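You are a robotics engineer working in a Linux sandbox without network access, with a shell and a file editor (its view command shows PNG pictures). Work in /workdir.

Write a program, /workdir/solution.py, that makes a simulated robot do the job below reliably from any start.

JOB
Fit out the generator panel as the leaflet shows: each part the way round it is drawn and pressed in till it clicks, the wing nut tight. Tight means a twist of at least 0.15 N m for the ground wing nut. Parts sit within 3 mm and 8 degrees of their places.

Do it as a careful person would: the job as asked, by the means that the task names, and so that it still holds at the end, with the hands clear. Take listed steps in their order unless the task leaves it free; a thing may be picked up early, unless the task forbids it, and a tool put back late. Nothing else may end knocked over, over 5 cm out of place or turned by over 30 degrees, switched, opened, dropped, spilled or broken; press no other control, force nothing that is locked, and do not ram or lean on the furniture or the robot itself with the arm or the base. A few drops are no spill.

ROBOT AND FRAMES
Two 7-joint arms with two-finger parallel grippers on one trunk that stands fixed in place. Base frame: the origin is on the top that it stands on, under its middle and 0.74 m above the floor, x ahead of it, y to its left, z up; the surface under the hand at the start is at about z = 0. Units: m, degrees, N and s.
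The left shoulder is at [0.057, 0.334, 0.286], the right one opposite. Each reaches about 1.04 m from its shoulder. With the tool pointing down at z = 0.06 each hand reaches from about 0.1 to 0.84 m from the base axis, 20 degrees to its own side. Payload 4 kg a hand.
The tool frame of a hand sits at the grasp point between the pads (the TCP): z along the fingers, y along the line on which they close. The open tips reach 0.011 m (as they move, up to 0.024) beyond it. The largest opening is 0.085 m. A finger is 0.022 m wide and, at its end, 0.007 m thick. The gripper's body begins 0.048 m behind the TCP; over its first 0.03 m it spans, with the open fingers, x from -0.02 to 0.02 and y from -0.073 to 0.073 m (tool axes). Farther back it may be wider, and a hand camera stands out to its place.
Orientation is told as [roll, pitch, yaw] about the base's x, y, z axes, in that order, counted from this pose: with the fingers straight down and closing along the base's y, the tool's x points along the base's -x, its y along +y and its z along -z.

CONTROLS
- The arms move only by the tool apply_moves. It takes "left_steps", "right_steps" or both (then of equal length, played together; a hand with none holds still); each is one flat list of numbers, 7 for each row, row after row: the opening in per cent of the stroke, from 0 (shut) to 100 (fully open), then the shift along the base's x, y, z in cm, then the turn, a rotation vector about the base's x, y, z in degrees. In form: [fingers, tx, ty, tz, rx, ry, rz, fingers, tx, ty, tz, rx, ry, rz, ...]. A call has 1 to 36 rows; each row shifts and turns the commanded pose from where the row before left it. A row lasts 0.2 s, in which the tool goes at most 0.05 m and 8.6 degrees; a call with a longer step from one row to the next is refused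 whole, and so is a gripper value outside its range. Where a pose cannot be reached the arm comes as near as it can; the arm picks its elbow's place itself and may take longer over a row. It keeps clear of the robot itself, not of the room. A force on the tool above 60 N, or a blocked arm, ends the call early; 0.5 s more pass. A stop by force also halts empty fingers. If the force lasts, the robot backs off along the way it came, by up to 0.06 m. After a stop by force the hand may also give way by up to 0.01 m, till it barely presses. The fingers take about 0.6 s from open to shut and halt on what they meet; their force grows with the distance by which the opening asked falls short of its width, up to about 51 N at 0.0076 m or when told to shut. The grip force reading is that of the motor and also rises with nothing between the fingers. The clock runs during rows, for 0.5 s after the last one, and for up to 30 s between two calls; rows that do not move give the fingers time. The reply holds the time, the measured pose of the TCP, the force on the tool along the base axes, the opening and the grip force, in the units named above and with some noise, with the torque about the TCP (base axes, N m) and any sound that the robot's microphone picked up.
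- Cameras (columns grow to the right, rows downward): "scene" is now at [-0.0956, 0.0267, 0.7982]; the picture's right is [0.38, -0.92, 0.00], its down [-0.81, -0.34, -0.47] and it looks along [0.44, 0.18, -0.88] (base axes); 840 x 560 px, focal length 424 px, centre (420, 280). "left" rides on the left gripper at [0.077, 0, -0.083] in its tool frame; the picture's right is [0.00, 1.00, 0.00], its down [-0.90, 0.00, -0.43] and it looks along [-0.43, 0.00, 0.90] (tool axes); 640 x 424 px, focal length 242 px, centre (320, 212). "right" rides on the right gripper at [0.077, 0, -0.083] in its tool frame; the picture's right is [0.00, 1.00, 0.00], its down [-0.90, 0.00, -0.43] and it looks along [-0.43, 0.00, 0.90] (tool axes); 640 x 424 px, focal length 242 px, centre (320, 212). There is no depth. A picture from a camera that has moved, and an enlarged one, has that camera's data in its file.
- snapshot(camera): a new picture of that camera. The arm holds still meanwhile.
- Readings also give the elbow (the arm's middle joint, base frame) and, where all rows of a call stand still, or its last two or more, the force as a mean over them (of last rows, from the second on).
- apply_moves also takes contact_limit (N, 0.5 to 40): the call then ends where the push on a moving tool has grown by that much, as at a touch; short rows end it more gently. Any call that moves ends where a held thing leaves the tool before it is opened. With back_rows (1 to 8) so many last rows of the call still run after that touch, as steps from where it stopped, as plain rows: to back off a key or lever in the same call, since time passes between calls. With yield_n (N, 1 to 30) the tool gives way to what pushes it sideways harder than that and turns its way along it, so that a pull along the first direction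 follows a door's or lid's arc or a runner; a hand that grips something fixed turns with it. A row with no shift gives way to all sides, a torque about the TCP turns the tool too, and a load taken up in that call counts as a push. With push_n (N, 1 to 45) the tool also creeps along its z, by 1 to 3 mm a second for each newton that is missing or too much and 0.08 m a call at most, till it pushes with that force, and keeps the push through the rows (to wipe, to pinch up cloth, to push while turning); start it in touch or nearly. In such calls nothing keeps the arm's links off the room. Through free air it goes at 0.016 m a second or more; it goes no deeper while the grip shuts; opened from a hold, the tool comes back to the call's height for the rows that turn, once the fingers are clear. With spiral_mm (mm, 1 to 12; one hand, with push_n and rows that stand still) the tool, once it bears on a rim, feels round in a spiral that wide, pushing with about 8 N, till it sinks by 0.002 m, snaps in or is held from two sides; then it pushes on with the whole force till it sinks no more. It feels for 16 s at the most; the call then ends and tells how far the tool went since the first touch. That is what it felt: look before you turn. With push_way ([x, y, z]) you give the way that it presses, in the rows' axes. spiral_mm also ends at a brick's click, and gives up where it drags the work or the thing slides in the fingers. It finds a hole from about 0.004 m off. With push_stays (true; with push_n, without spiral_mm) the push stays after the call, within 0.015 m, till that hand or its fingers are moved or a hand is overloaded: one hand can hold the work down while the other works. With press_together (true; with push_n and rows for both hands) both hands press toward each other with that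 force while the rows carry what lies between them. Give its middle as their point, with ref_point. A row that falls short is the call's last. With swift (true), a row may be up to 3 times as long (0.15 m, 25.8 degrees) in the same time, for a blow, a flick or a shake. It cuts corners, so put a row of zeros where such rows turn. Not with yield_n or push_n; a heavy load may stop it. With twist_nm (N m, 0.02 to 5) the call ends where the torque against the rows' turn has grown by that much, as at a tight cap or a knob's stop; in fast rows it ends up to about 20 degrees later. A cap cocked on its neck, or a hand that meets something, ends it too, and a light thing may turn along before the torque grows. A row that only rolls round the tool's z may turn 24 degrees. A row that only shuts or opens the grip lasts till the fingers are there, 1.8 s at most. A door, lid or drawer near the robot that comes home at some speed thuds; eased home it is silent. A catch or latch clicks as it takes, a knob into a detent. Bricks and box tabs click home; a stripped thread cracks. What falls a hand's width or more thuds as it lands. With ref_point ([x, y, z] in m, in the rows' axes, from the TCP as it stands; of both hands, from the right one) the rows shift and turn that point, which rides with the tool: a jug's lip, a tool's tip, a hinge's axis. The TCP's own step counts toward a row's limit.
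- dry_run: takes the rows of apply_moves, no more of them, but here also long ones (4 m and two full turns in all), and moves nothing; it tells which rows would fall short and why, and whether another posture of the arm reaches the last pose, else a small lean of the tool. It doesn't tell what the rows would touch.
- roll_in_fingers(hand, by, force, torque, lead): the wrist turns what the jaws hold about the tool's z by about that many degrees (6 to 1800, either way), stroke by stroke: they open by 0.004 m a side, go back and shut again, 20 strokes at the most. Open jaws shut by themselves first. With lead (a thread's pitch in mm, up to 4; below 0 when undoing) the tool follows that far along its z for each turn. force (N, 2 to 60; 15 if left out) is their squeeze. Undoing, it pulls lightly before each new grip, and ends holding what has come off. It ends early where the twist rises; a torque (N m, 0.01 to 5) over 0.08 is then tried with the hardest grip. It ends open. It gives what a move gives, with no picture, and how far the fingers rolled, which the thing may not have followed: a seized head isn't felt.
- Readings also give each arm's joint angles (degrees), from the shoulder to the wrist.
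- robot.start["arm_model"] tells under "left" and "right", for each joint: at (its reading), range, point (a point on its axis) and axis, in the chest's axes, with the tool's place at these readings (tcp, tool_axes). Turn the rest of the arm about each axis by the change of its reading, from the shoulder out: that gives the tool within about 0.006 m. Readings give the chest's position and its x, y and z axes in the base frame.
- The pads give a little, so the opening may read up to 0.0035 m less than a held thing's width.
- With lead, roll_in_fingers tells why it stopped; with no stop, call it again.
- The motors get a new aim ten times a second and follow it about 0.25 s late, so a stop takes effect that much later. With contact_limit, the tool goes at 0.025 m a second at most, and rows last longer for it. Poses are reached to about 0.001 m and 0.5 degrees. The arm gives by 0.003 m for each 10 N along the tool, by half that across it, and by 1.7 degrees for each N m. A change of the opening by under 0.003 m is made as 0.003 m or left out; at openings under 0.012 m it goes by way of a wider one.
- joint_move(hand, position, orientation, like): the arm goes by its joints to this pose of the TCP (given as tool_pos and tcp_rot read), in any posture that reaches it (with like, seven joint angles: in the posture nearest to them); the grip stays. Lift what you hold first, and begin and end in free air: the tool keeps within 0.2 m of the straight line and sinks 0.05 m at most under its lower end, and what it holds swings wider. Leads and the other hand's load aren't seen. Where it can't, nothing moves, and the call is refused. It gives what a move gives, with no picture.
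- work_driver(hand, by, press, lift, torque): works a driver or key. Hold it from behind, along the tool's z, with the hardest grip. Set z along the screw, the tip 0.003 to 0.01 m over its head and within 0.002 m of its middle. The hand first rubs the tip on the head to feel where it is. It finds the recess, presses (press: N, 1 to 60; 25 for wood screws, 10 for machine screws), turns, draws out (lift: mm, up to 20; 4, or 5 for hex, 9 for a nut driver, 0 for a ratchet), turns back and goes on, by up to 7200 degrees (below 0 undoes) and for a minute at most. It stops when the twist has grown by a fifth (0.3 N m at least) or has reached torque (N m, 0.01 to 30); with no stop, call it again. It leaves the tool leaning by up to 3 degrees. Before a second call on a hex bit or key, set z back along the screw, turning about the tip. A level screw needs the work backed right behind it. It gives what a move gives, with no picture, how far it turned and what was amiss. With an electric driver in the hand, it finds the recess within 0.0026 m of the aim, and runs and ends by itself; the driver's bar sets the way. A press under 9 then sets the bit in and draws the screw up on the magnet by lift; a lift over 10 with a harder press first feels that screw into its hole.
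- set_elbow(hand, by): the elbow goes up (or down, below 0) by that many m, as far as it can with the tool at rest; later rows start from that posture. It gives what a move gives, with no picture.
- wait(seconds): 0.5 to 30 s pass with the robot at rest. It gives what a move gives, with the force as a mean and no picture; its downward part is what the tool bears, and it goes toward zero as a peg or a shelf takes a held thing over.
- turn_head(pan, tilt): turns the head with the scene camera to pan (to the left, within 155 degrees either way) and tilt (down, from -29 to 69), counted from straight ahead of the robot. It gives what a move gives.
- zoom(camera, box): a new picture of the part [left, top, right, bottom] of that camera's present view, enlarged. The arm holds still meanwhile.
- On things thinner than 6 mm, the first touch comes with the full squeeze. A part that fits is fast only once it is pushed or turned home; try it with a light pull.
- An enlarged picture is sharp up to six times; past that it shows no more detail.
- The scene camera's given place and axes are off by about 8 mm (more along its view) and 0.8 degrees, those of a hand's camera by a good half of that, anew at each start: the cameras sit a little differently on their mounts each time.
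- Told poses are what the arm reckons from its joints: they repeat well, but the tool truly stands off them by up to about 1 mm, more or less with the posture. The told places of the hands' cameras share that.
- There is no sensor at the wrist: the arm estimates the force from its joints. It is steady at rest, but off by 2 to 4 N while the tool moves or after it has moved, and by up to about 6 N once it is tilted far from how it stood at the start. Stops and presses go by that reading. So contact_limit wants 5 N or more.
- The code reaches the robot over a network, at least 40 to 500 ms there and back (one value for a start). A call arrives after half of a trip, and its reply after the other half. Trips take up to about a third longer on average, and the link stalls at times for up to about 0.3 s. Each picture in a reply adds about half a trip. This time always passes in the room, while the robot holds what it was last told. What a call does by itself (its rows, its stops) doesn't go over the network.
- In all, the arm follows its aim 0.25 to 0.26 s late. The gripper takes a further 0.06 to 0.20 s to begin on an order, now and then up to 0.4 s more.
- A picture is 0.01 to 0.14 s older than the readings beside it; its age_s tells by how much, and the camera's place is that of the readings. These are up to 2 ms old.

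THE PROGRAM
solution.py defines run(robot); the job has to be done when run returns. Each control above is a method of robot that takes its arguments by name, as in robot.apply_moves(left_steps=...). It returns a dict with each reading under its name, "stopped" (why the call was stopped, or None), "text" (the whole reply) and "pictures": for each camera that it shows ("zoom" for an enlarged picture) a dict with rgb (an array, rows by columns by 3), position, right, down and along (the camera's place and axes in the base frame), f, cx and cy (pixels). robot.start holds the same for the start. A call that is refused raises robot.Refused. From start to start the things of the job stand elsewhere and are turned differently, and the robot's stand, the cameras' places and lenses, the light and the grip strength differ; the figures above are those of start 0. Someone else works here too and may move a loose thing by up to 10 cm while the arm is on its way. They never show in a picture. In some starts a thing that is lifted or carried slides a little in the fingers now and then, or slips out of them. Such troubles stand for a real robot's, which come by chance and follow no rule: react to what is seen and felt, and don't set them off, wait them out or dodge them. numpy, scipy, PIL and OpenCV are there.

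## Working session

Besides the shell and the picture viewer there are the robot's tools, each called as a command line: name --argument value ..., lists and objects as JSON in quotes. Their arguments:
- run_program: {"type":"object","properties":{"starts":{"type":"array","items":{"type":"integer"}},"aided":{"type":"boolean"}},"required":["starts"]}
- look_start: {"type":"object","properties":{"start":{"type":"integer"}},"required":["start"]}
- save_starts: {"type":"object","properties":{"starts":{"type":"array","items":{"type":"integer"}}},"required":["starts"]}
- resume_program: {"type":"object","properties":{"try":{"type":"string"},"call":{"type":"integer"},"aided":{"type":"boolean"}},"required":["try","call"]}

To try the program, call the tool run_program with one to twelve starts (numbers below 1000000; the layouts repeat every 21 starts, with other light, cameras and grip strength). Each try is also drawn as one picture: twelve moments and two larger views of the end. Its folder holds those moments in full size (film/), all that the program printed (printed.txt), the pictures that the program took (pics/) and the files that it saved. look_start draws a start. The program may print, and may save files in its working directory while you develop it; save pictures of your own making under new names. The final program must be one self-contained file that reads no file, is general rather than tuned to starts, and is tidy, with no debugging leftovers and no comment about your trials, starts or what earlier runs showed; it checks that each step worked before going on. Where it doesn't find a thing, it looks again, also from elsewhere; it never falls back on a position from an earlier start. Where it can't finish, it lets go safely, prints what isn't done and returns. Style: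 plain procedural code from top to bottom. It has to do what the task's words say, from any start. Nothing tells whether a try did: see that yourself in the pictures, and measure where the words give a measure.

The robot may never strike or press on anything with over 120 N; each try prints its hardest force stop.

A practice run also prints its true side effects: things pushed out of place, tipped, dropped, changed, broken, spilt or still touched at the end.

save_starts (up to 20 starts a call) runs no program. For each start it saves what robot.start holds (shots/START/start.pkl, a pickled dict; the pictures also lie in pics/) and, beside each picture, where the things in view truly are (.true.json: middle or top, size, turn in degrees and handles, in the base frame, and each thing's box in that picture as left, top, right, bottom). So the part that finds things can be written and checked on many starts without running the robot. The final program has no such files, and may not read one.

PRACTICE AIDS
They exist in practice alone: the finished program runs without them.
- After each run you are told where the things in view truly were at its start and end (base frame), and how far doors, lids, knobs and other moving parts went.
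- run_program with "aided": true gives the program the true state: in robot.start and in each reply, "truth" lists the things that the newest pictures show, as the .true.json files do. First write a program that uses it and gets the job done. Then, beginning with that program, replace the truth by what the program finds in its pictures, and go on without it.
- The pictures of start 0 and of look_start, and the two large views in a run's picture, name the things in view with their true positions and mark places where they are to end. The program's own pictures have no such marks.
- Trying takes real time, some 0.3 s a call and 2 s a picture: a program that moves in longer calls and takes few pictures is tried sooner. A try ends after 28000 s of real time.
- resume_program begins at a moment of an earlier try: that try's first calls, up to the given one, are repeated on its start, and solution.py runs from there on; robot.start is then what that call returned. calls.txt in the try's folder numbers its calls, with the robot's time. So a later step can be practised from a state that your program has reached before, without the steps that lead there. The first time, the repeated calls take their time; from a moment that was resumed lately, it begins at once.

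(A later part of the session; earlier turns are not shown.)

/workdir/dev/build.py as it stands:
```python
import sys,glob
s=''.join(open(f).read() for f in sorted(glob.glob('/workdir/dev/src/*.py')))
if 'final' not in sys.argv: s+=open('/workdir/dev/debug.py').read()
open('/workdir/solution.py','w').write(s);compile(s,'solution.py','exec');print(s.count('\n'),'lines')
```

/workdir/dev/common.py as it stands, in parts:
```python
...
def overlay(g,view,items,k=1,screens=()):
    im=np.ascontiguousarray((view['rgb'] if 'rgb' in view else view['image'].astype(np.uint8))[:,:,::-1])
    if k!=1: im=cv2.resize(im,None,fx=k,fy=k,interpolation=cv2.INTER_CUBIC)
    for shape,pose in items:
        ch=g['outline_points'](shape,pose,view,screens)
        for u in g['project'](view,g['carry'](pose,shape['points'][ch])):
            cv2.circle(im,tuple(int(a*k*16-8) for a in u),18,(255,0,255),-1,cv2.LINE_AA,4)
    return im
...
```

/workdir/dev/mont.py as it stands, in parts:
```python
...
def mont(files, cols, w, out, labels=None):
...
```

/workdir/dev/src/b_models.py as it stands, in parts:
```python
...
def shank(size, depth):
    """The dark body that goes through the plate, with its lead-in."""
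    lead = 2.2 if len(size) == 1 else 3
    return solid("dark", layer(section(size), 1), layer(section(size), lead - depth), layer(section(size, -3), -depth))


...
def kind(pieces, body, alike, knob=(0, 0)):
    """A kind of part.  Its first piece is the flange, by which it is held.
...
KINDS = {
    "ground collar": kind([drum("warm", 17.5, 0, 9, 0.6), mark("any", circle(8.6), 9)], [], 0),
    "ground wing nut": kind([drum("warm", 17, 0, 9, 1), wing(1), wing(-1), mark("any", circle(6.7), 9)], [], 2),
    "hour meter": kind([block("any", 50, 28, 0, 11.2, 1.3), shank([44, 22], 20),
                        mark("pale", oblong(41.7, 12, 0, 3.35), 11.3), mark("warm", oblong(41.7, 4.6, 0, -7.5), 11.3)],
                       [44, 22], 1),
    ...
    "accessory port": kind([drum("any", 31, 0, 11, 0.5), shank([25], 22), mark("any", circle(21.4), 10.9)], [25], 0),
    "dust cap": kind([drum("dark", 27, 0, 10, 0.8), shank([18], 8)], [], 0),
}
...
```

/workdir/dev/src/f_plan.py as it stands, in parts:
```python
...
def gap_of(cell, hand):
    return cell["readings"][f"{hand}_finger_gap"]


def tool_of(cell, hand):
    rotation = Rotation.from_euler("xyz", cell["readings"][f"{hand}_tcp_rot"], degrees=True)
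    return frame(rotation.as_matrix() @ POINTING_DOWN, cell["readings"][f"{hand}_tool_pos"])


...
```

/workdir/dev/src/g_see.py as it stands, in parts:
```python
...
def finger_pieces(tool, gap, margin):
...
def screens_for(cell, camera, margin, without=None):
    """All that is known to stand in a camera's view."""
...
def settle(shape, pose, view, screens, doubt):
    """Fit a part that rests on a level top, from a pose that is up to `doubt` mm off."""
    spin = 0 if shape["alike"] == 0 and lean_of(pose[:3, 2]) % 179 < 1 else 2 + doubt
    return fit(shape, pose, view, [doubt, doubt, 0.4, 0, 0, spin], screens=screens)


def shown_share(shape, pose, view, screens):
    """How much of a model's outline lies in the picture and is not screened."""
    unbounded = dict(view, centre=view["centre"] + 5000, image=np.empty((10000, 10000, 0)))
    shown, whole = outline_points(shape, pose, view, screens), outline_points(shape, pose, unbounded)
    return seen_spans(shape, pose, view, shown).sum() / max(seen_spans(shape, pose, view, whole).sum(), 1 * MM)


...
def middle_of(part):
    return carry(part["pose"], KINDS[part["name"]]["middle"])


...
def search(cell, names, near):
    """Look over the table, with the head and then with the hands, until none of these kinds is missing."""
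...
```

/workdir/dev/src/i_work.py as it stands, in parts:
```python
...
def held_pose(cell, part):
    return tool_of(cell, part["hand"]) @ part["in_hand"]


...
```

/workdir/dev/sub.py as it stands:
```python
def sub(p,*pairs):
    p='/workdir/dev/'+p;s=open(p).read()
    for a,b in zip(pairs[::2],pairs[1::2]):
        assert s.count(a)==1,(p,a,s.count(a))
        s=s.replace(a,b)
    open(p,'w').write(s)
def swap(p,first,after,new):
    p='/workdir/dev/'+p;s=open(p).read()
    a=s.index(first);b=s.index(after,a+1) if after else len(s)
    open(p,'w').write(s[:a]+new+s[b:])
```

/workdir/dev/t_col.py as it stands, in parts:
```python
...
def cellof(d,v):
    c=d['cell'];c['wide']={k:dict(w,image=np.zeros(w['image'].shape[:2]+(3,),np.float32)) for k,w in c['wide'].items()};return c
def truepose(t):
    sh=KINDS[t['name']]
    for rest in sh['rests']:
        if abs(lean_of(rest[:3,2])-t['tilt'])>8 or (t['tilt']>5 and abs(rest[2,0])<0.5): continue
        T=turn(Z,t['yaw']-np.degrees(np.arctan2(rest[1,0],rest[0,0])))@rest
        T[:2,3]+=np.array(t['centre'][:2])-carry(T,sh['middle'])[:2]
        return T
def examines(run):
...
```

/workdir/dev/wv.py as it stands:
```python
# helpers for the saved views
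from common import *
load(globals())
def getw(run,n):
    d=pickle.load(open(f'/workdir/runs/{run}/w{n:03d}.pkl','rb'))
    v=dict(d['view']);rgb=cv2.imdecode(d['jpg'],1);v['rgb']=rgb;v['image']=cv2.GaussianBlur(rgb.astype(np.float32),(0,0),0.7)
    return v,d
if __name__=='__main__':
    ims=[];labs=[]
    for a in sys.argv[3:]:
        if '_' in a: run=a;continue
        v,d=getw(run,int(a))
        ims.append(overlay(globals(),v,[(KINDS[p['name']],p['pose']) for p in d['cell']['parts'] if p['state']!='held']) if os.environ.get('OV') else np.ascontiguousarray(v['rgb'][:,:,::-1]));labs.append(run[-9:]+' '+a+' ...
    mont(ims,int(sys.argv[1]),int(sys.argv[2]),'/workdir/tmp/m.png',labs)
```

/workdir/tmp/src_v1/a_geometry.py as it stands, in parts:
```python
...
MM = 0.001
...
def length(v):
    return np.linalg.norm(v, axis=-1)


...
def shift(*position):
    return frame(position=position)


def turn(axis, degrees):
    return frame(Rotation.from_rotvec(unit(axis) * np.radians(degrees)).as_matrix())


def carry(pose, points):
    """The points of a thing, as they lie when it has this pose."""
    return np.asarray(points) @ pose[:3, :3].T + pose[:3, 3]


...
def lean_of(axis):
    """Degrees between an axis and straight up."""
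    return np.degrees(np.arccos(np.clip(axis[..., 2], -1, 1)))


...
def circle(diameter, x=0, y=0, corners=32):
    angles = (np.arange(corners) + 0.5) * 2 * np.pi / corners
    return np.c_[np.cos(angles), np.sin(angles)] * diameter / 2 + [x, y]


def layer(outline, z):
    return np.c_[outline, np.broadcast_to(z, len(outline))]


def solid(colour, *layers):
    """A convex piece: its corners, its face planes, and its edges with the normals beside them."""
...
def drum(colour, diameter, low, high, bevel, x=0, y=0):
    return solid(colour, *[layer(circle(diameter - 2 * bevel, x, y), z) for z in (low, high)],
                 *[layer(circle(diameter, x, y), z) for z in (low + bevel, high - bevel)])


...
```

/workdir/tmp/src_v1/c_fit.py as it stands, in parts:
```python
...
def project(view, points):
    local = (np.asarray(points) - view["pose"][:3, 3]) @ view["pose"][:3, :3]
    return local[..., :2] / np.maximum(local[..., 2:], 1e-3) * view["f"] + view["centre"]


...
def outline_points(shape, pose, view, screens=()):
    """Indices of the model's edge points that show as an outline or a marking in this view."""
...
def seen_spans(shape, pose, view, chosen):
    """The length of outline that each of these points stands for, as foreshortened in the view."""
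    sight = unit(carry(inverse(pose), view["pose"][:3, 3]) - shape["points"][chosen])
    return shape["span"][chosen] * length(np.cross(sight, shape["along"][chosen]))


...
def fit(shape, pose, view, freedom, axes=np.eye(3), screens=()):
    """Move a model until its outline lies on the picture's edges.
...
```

View /workdir/tmp/m.png

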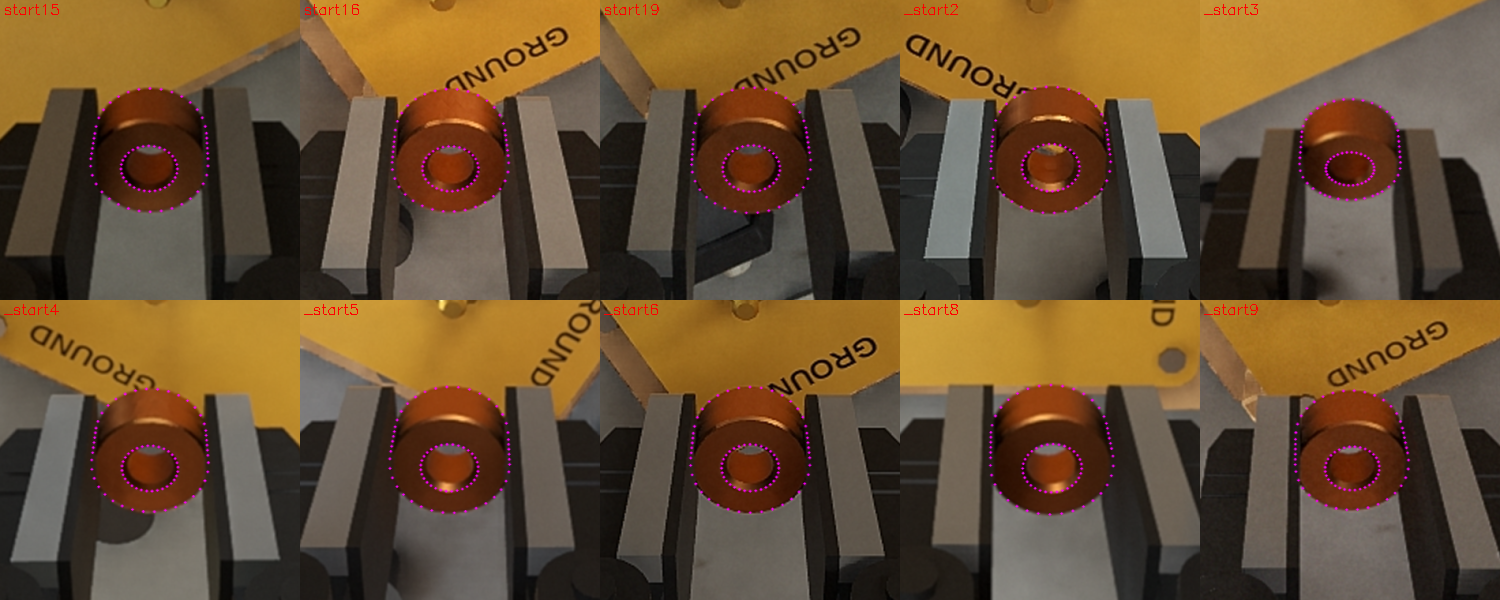

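View /workdir/tmp/m2.png

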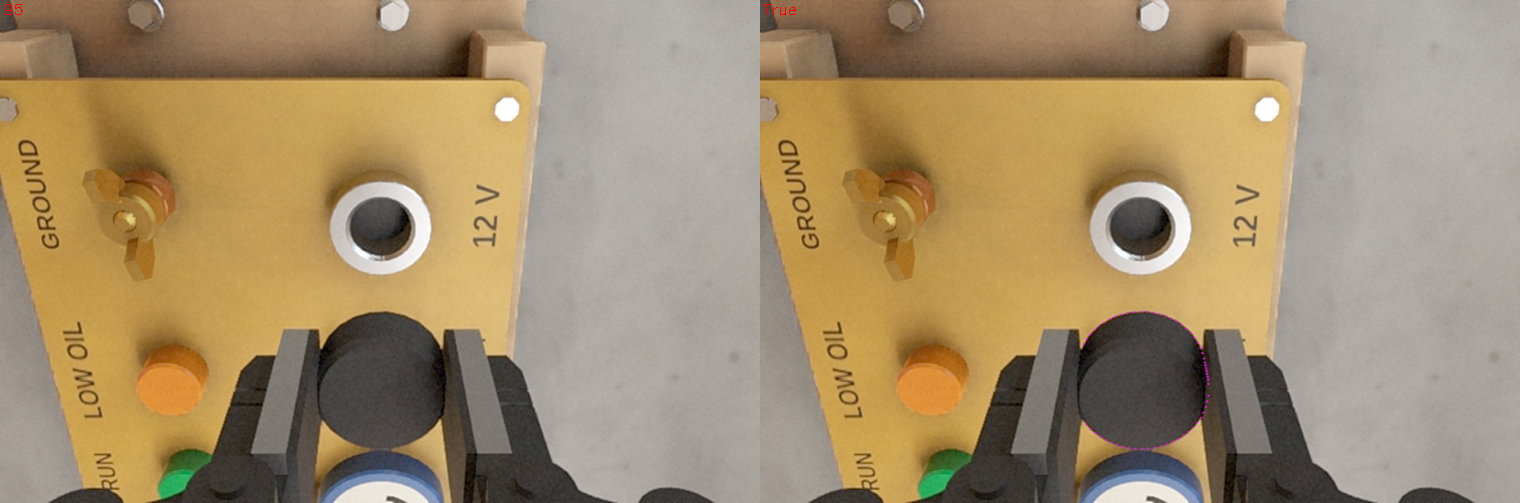

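```bash
cd /workdir/dev; cat > t_cap.py <<'E'
from t_col import *
def inhand(run,name):
    for l in open(f'/workdir/runs/{run}/printed.txt'):
        m=re.search(r'in hand w(\d+) .*\] '+name+' at',l)
        if m: yield int(m[1])
name='dust cap'
runs=[os.path.basename(r) for r in sorted(glob.glob('/workdir/runs/01[46]*'))]
views=[(run,n,*getw(run,n)) for run in runs for n in inhand(run,name)]
more=[(run,n,v,d,t) for run in runs[2:] for n,v,d,place,t,none in examines(run) if t and t['name']==name]
print(len(views),len(more),[m[3]['camera'] for m in more])
def trial(sh,show=False):
    out=[];ims=[];o2=[]
    for run,n,v,d in views:
        cell=cellof(d,v);part=[p for p in cell['parts'] if p['state']=='held'][0];tool=tool_of(cell,part['hand'])
        t=[t for t in cell['readings']['truth'] if t['name']==name][0]
        T=held_pose(cell,part);T[:3,3]+=t['centre']-carry(T,sh['middle'])
        fingers = finger_pieces(tool, gap_of(cell, part["hand"]), 0.5 * MM)
        P,met=fit(sh,T,v,[1.5,1,3,0,1,1],tool[:3,:3],fingers)
        out.append([met,*(carry(P,sh['middle'])-t['centre'])@tool[:3,:3]*1000])
    for run,n,v,d,t in more:
        T=shift(*t['centre'][:2],0)@sh['rests'][0]
        P,met=settle(sh,T,v,[],2);o2.append([met,d['camera']=='scene'])
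        if show and d['camera']!='scene':
            k=3;im=overlay(globals(),v,[(sh,P)],k);c=(project(v,carry(P,sh['middle']))*k).astype(int);h=200
            ims.append(np.ascontiguousarray((255*(im[max(c[1]-h,0):c[1]+h,max(c[0]-h,0):c[0]+h]/255.)**0.6).astype(np.uint8)))
    if show: mont(ims[:8],4,380,'/workdir/tmp/m.png',['']*8)
    o2=np.array(o2)
    return np.array(out),[o2[o2[:,1]==k,0].mean().round(3) for k in (0,1)]
for D,H,bev,S,dep in [(27,10,.8,18,8),(26,10,.8,18,8),(28,10,.8,18,8),(27,9,.8,18,9),(27,11,.8,18,7),(27,10,1.5,18,8),(27,10,.2,18,8),(27,10,.8,19,8),(27,10,.8,17,8)]:
    sh=kind([drum("dark", D, 0, H, bev), shank([S], dep)], [], 0)
    o,m=trial(sh,(D,H,bev,S,dep)==(27,10,.8,18,8));print(D,H,bev,S,dep,o.mean(0).round(2),o.std(0).round(2),m,o[:,3].round(1))
E
python3 t_cap.py
```

```text
4 17 ['scene', 'scene', 'scene', 'scene', 'scene', 'scene', 'right', 'right', 'scene', 'scene', 'right', 'scene', 'right', 'right', 'scene', 'left', 'scene']
27 10 0.8 18 8 [0.72 0.17 0.5  1.51] [0.06 1.5  1.92 0.72] [np.float64(0.86), np.float64(0.874)] [1.5 1.1 0.8 2.7]
26 10 0.8 18 8 [ 0.76  1.9   0.47 -0.83] [0.04 1.02 1.87 0.67] [np.float64(0.423), np.float64(0.504)] [-0.1 -1.9 -0.9 -0.4]
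28 10 0.8 18 8 [ 0.69 -1.44  0.63  3.67] [0.1  2.18 1.98 1.37] [np.float64(0.421), np.float64(0.58)] [2.8 4.  2.2 5.8]
27 9 0.8 18 9 [0.69 0.92 0.49 0.79] [0.04 1.29 1.9  0.48] [np.float64(0.755), np.float64(0.778)] [1.2 0.2 0.4 1.3]
27 11 0.8 18 7 [ 0.72 -0.7   0.58  2.36] [0.1  1.67 1.99 0.9 ] [np.float64(0.8), np.float64(0.875)] [1.9 1.9 1.7 3.9]
27 10 1.5 18 8 [ 0.67  1.61  0.49 -0.66] [0.04 1.44 1.84 0.53] [np.float64(0.664), np.float64(0.705)] [-0.5 -0.7 -1.5  0. ]
27 10 0.2 18 8 [ 0.75 -1.12  0.49  3.42] [0.1  1.56 1.94 0.77] [np.float64(0.732), np.float64(0.854)] [3.1 2.7 3.1 4.7]
27 10 0.8 19 8 [ 0.75 -0.29  0.44  2.08] [0.04 1.13 1.91 0.65] [np.float64(0.856), np.float64(0.867)] [2.6 1.1 2.  2.7]
27 10 0.8 17 8 [0.69 0.58 0.62 0.99] [0.08 1.87 2.   1.08] [np.float64(0.86), np.float64(0.868)] [ 0.5  1.1 -0.3  2.7]
```

View /workdir/tmp/m.png

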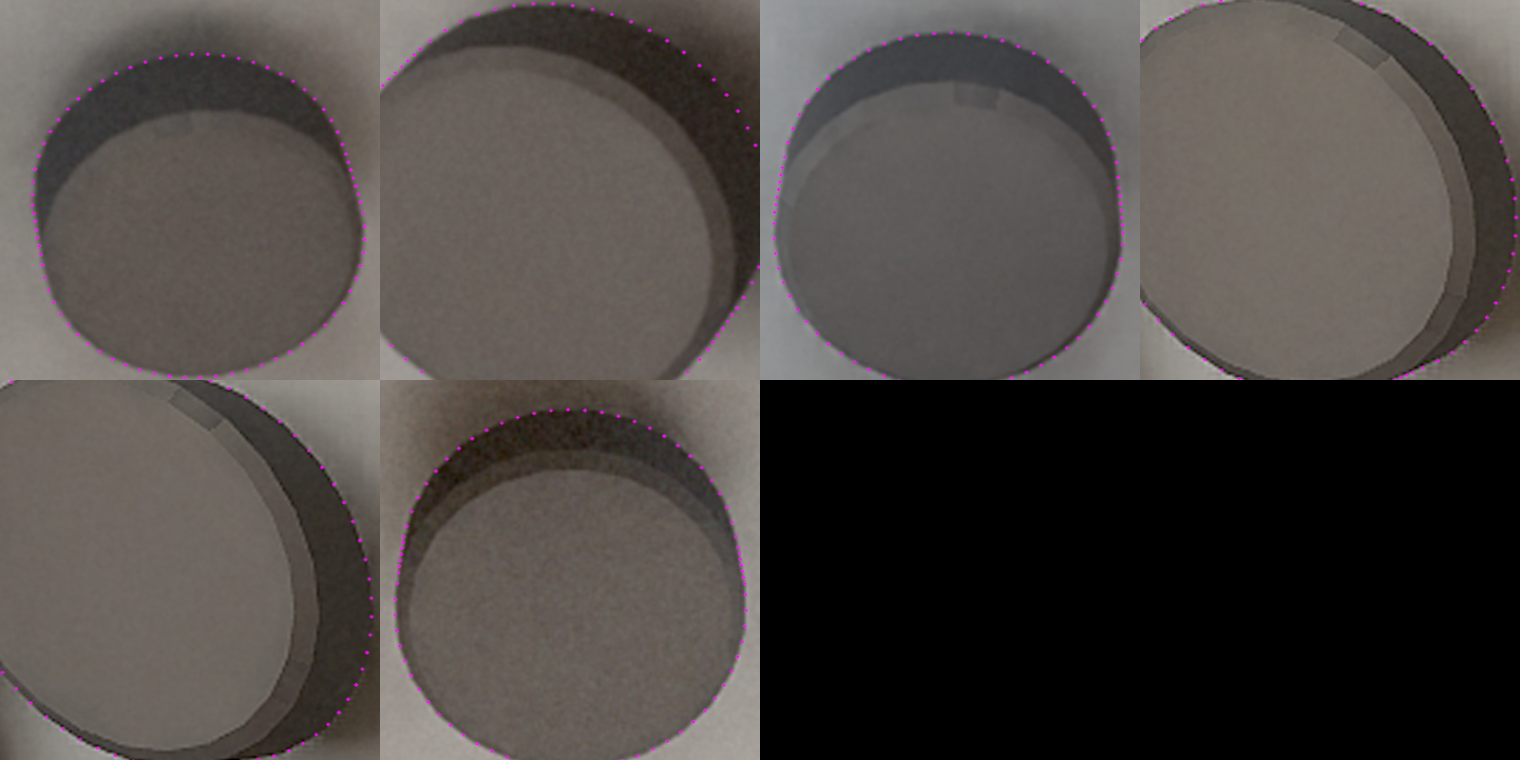

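```bash
cd /workdir/dev; python3 - <<'E'
from sub import *
sub('src/b_models.py','drum("warm", 17.5, 0, 9, 0.6)','drum("warm", 18, 0, 9, 0.6)')
E
python3 build.py; cat > t_inh.py <<'E'
from t_col import *
rows=[]
for run in [os.path.basename(r) for r in sorted(glob.glob('/workdir/runs/016*'))]:
    for l in open(f'/workdir/runs/{run}/printed.txt'):
        m=re.search(r'in hand w(\d+) ',l)
        if not m: continue
        v,d=getw(run,int(m[1]));cell=cellof(d,v);part=[p for p in cell['parts'] if p['state']=='held'][0];tool=tool_of(cell,part['hand'])
        sh=KINDS[part['name']];T=held_pose(cell,part)
        t=min([t for t in cell['readings']['truth'] if t['name']==part['name']],key=lambda t:length(t['centre']-T[:3,3]))
        fingers = finger_pieces(tool, gap_of(cell, part["hand"]), 0.5 * MM)
        ln=lambda P:seen_spans(sh,P,v,outline_points(sh,P,v,fingers)).sum()*1000
        A,a=fit(sh,T,v,[1.5,0.8,1,0,1.5,1],tool[:3,:3],fingers)
        B,b=fit(sh,T,v,[5,1,5,0,10,3],tool[:3,:3],fingers);B,b2=fit(sh,B,v,[1.5,0.8,1.5,0,2,1],tool[:3,:3],fingers)
        e=lambda P:((carry(P,sh['middle'])-t['centre'])@tool[:3,:3]*1000).round(1)
        rows.append((a,b,length(e(T)),length(e(A)),length(e(B))))
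        if b>a+0.04 or a<0.62 or length(e(A))>2.3: print(run[-7:],m[1],part['name'][:14].ljust(14),'%.2f %.2f len %.0f %.0f'%(a,b,ln(A),ln(B)),e(T),e(A),e(B),'lean %.0f %.0f true %s'%(lean_of(A[:3,2]),lean_of(B[:3,2]),t['tilt']))
rows=np.array(rows);print(len(rows),np.median(rows,0),np.percentile(rows,90,0))
E
python3 t_inh.py
```

```text
1863 lines
start15 050 volt meter     0.56 0.90 len 256 272 [ 0.5  0.6 -6.3] [ 2.8  0.  -4.3] [0.4 1.  0.7] lean 1 0 true 0
_start2 033 ground wing nu 0.83 0.88 len 100 100 [-0.5  0.3  0.6] [ 0.5 -0.1 -0.1] [ 1.  -0.2 -0.8] lean 2 2 true 0
_start8 083 reset breaker  0.60 0.61 len 143 145 [-0.  -0.5  2.1] [ 0.5 -1.2  0.4] [ 0.8 -1.3 -0.1] lean 0 0 true 1
_start8 095 dust cap       0.74 0.85 len 70 71 [ 1.7 -0.6  0.3] [-0.1 -1.6  2.4] [-1.7 -1.5  4.2] lean 2 7 true 0
76 [0.8249 0.8363 1.4246 1.3153 1.3342] [0.8901 0.8995 2.2101 1.9428 2.1609]
```

```bash
cd /workdir/dev; python3 - <<'E'
s=open('t_cap.py').read()
s=s[:s.index('for D,H,bev')]+'''
for D,H,tb,th,bb,S,dep in [(27,10,.8,.8,.8,18,8),(27,10,1.5,1.5,.01,18,8),(27,10,1.5,1.5,.5,18,8),(27,10,1.2,1.2,.01,18,8),(27,10,1.5,1,.01,18,8),(27,10,1.5,1.5,.01,17,7),(27,10,2,2,.01,18,8),(27,10.5,1.5,1.5,.01,18,7.5),(27,11,1.5,1.5,.01,18,7),(26.8,10,1.5,1.5,.01,18,8)]:
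    sh=kind([solid("dark",layer(circle(D-2*bb),0),layer(circle(D),bb),layer(circle(D),H-th),layer(circle(D-2*tb),H)), shank([S], dep)], [], 0)
    o,m=trial(sh);print(D,H,tb,th,bb,S,dep,o.mean(0).round(2),np.array(m),o[:,3].round(1),o[:,2].round(1),o[:,0].round(2))
'''
open('t_cap2.py','w').write(s)
E
python3 t_cap2.py; python3 - <<'E'
import os;os.chdir('/workdir/dev')
from t_col import *
ims=[]
for run,n in (('016_start8',95),('016_start5',112)):
    v,d=getw(run,n);cell=cellof(d,v);part=[p for p in cell['parts'] if p['state']=='held'][0];sh=KINDS['dust cap']
    t=[t for t in cell['readings']['truth'] if t['name']=='dust cap'][0]
    T=held_pose(cell,part);T[:3,3]+=t['centre']-carry(T,sh['middle']);k=4
    im=overlay(globals(),v,[(sh,T)],k);c=(project(v,carry(T,sh['middle']))*k).astype(int);h=330
    ims.append(np.ascontiguousarray((255*(im[max(c[1]-h,0):c[1]+h,max(c[0]-h,0):c[0]+h]/255.)**0.45).astype(np.uint8)))
mont(ims,2,640,'/workdir/tmp/m.png',['']*2)
E
```

```text
4 17 ['scene', 'scene', 'scene', 'scene', 'scene', 'scene', 'right', 'right', 'scene', 'scene', 'right', 'scene', 'right', 'right', 'scene', 'left', 'scene']
27 10 0.8 0.8 0.8 18 8 [0.72 0.17 0.5  1.51] [0.86  0.874] [1.5 1.1 0.8 2.7] [ 3.6 -0.4  0.3 -1.6] [0.63 0.78 0.73 0.75]
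27 10 1.5 1.5 0.01 18 8 [0.69 0.47 0.64 0.43] [0.866 0.867] [ 0.1  0.5 -1.   2.1] [ 3.8 -0.3  0.7 -1.6] [0.57 0.78 0.66 0.76]
27 10 1.5 1.5 0.5 18 8 [0.69 0.85 0.55 0.09] [0.824 0.826] [-0.1  0.1 -1.1  1.5] [ 3.7 -0.3  0.4 -1.5] [0.6  0.77 0.68 0.72]
27 10 1.2 1.2 0.01 18 8 [0.69 0.04 0.51 1.2 ] [0.865 0.884] [0.8 1.  0.2 2.8] [ 3.8 -0.3  0.1 -1.6] [0.58 0.79 0.63 0.77]
27 10 1.5 1 0.01 18 8 [0.69 0.3  0.3  0.94] [0.85  0.887] [-1.   1.4  0.1  3.2] [ 2.5 -0.3  0.6 -1.5] [0.52 0.81 0.66 0.78]
27 10 1.5 1.5 0.01 17 7 [ 0.73 -0.38  0.46  0.99] [0.85  0.861] [ 1.4 -0.   0.9  1.6] [ 3.6 -0.4  0.2 -1.6] [0.6  0.78 0.76 0.76]
27 10 2 2 0.01 18 8 [ 0.67  1.07  0.61 -0.68] [0.808 0.811] [-1.1 -0.4 -2.2  1. ] [ 3.7 -0.3  0.6 -1.5] [0.54 0.77 0.66 0.72]
27 10.5 1.5 1.5 0.01 18 7.5 [0.7  0.03 0.24 0.94] [0.863 0.878] [-0.9  0.9  0.9  2.7] [ 2.4 -0.3  0.4 -1.5] [0.51 0.81 0.72 0.78]
27 11 1.5 1.5 0.01 18 7 [ 0.74 -0.84  0.09  2.08] [0.819 0.863] [0.8 1.4 2.8 3.3] [ 2.2 -0.3  0.  -1.5] [0.48 0.84 0.81 0.81]
26.8 10 1.5 1.5 0.01 18 8 [0.7  0.79 0.58 0.01] [0.834 0.821] [-0.2 -0.1 -1.2  1.5] [ 3.7 -0.3  0.5 -1.5] [0.58 0.79 0.68 0.76]
```

View /workdir/tmp/m.png

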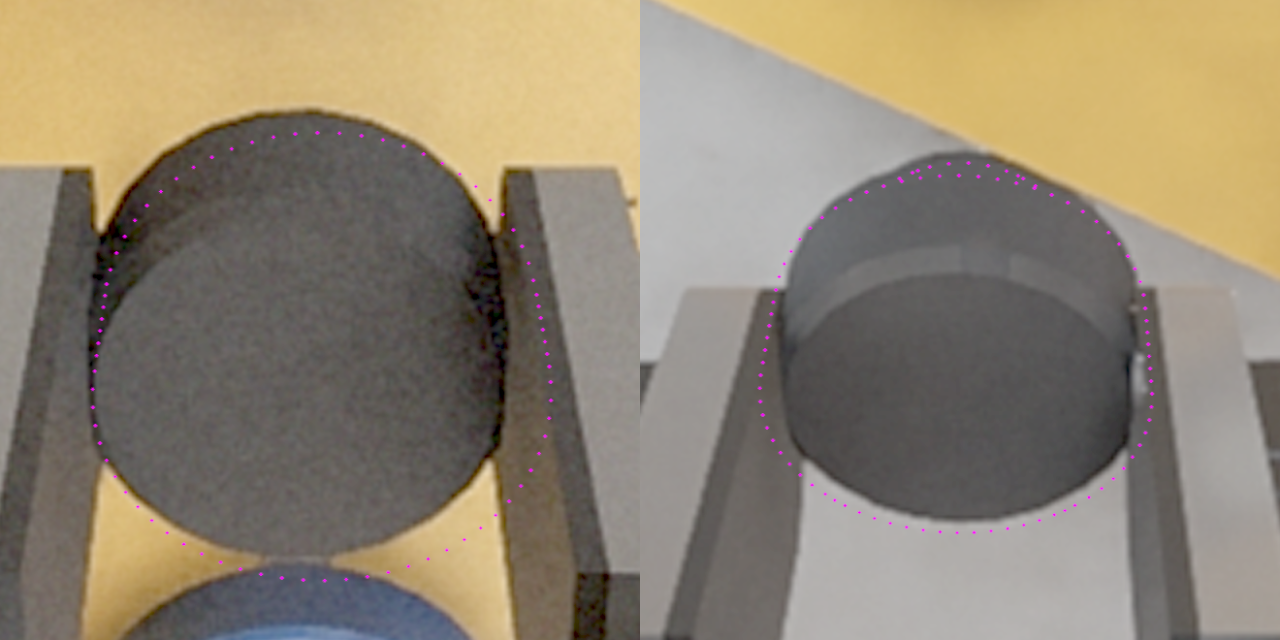

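```bash
cd /workdir/dev; python3 - <<'E'
from sub import *
sub('src/b_models.py','''kind([drum("dark", 27, 0, 10, 0.8), shank([18], 8)], [], 0)''','''kind([solid("dark", layer(circle(27), 0), layer(circle(27), 8.5), layer(circle(24), 10)), shank([18], 8)], [], 0)''')
E
python3 build.py; cat > t_alt.py <<'E'
from t_col import *
ALT={'hour meter':[180],'volt meter':[90,180,270],'engine switch':[180],'square outlet':[90,180,270],'round outlet':[15,30,60,90,105]}
def alts(sh,T,v,S,name):
    ln=lambda P:seen_spans(sh,P,v,outline_points(sh,P,v,S)).sum()*1000
    out=[]
    for a in [0]+ALT[name]:
        P,m=settle(sh,T@turn(Z,a),v,S,1 if a else 1);out.append((m,ln(P)))
    return np.array(out)
rows=[]
for run in sys.argv[1:]:
    for n,v,d,place,t,none in examines(run):
        if t is None or t['name'] not in ALT: continue
        cell=cellof(d,v);T=truepose(t)
        if T is None: continue
        cell['parts']=[p for p in cell['parts'] if length((middle_of(p)-t['centre'])[:2])>0.02]
        S=screens_for(cell,d['camera'],MM);sh=KINDS[t['name']]
        T,met=settle(sh,T,v,S,3)
        if met<0.4 or shown_share(sh,T,v,S)<0.6: continue
        if t['tilt']>5:
            P=shift(*carry(T,sh['middle'])*[1,1,0]);continue
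        o=alts(sh,T,v,S,t['name']);w=(o[:,0]-0.45)*o[:,1]
        rows.append((w[0]-w[1:].max(),run[-7:],n,d['camera'],t['name'],o[:,0].round(2)))
rows.sort(key=lambda r:r[0]);print(len(rows),np.percentile([r[0] for r in rows],[10,50,90]))
for r in rows[:16]: print('%.1f'%r[0],*r[1:])
E
python3 t_alt.py $(cd ../runs; ls -d 016*)
```

```text
1863 lines
117 [ 29.0416  57.2195 112.8021]
7.0 _start5 23 right volt meter [0.68 0.64 0.57 0.51]
11.5 start19 29 left round outlet [0.73 0.68 0.65 0.6  0.65 0.67]
20.3 start15 56 left engine switch [0.82 0.75]
25.0 _start2 14 scene round outlet [0.9  0.84 0.81 0.74 0.8  0.84]
26.1 _start8 13 scene round outlet [0.9  0.84 0.8  0.73 0.8  0.84]
26.7 start16 54 left engine switch [0.76 0.65]
27.0 _start4 16 scene round outlet [0.91 0.85 0.81 0.74 0.81 0.85]
27.1 start20 12 scene round outlet [0.9  0.83 0.8  0.73 0.8  0.83]
27.2 _start5 10 scene round outlet [0.86 0.8  0.76 0.7  0.76 0.79]
27.2 _start9 11 scene round outlet [0.81 0.74 0.71 0.65 0.71 0.75]
28.5 start19 12 scene round outlet [0.86 0.79 0.75 0.69 0.76 0.79]
28.8 start12 10 scene round outlet [0.87 0.8  0.76 0.7  0.77 0.8 ]
29.2 start16 10 scene round outlet [0.77 0.69 0.65 0.58 0.66 0.69]
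29.2 _start6 13 scene round outlet [0.87 0.8  0.76 0.7  0.76 0.8 ]
29.6 _start5 96 right round outlet [0.85 0.78 0.73 0.67 0.74 0.78]
29.7 start16 56 left engine switch [0.81 0.68]
```

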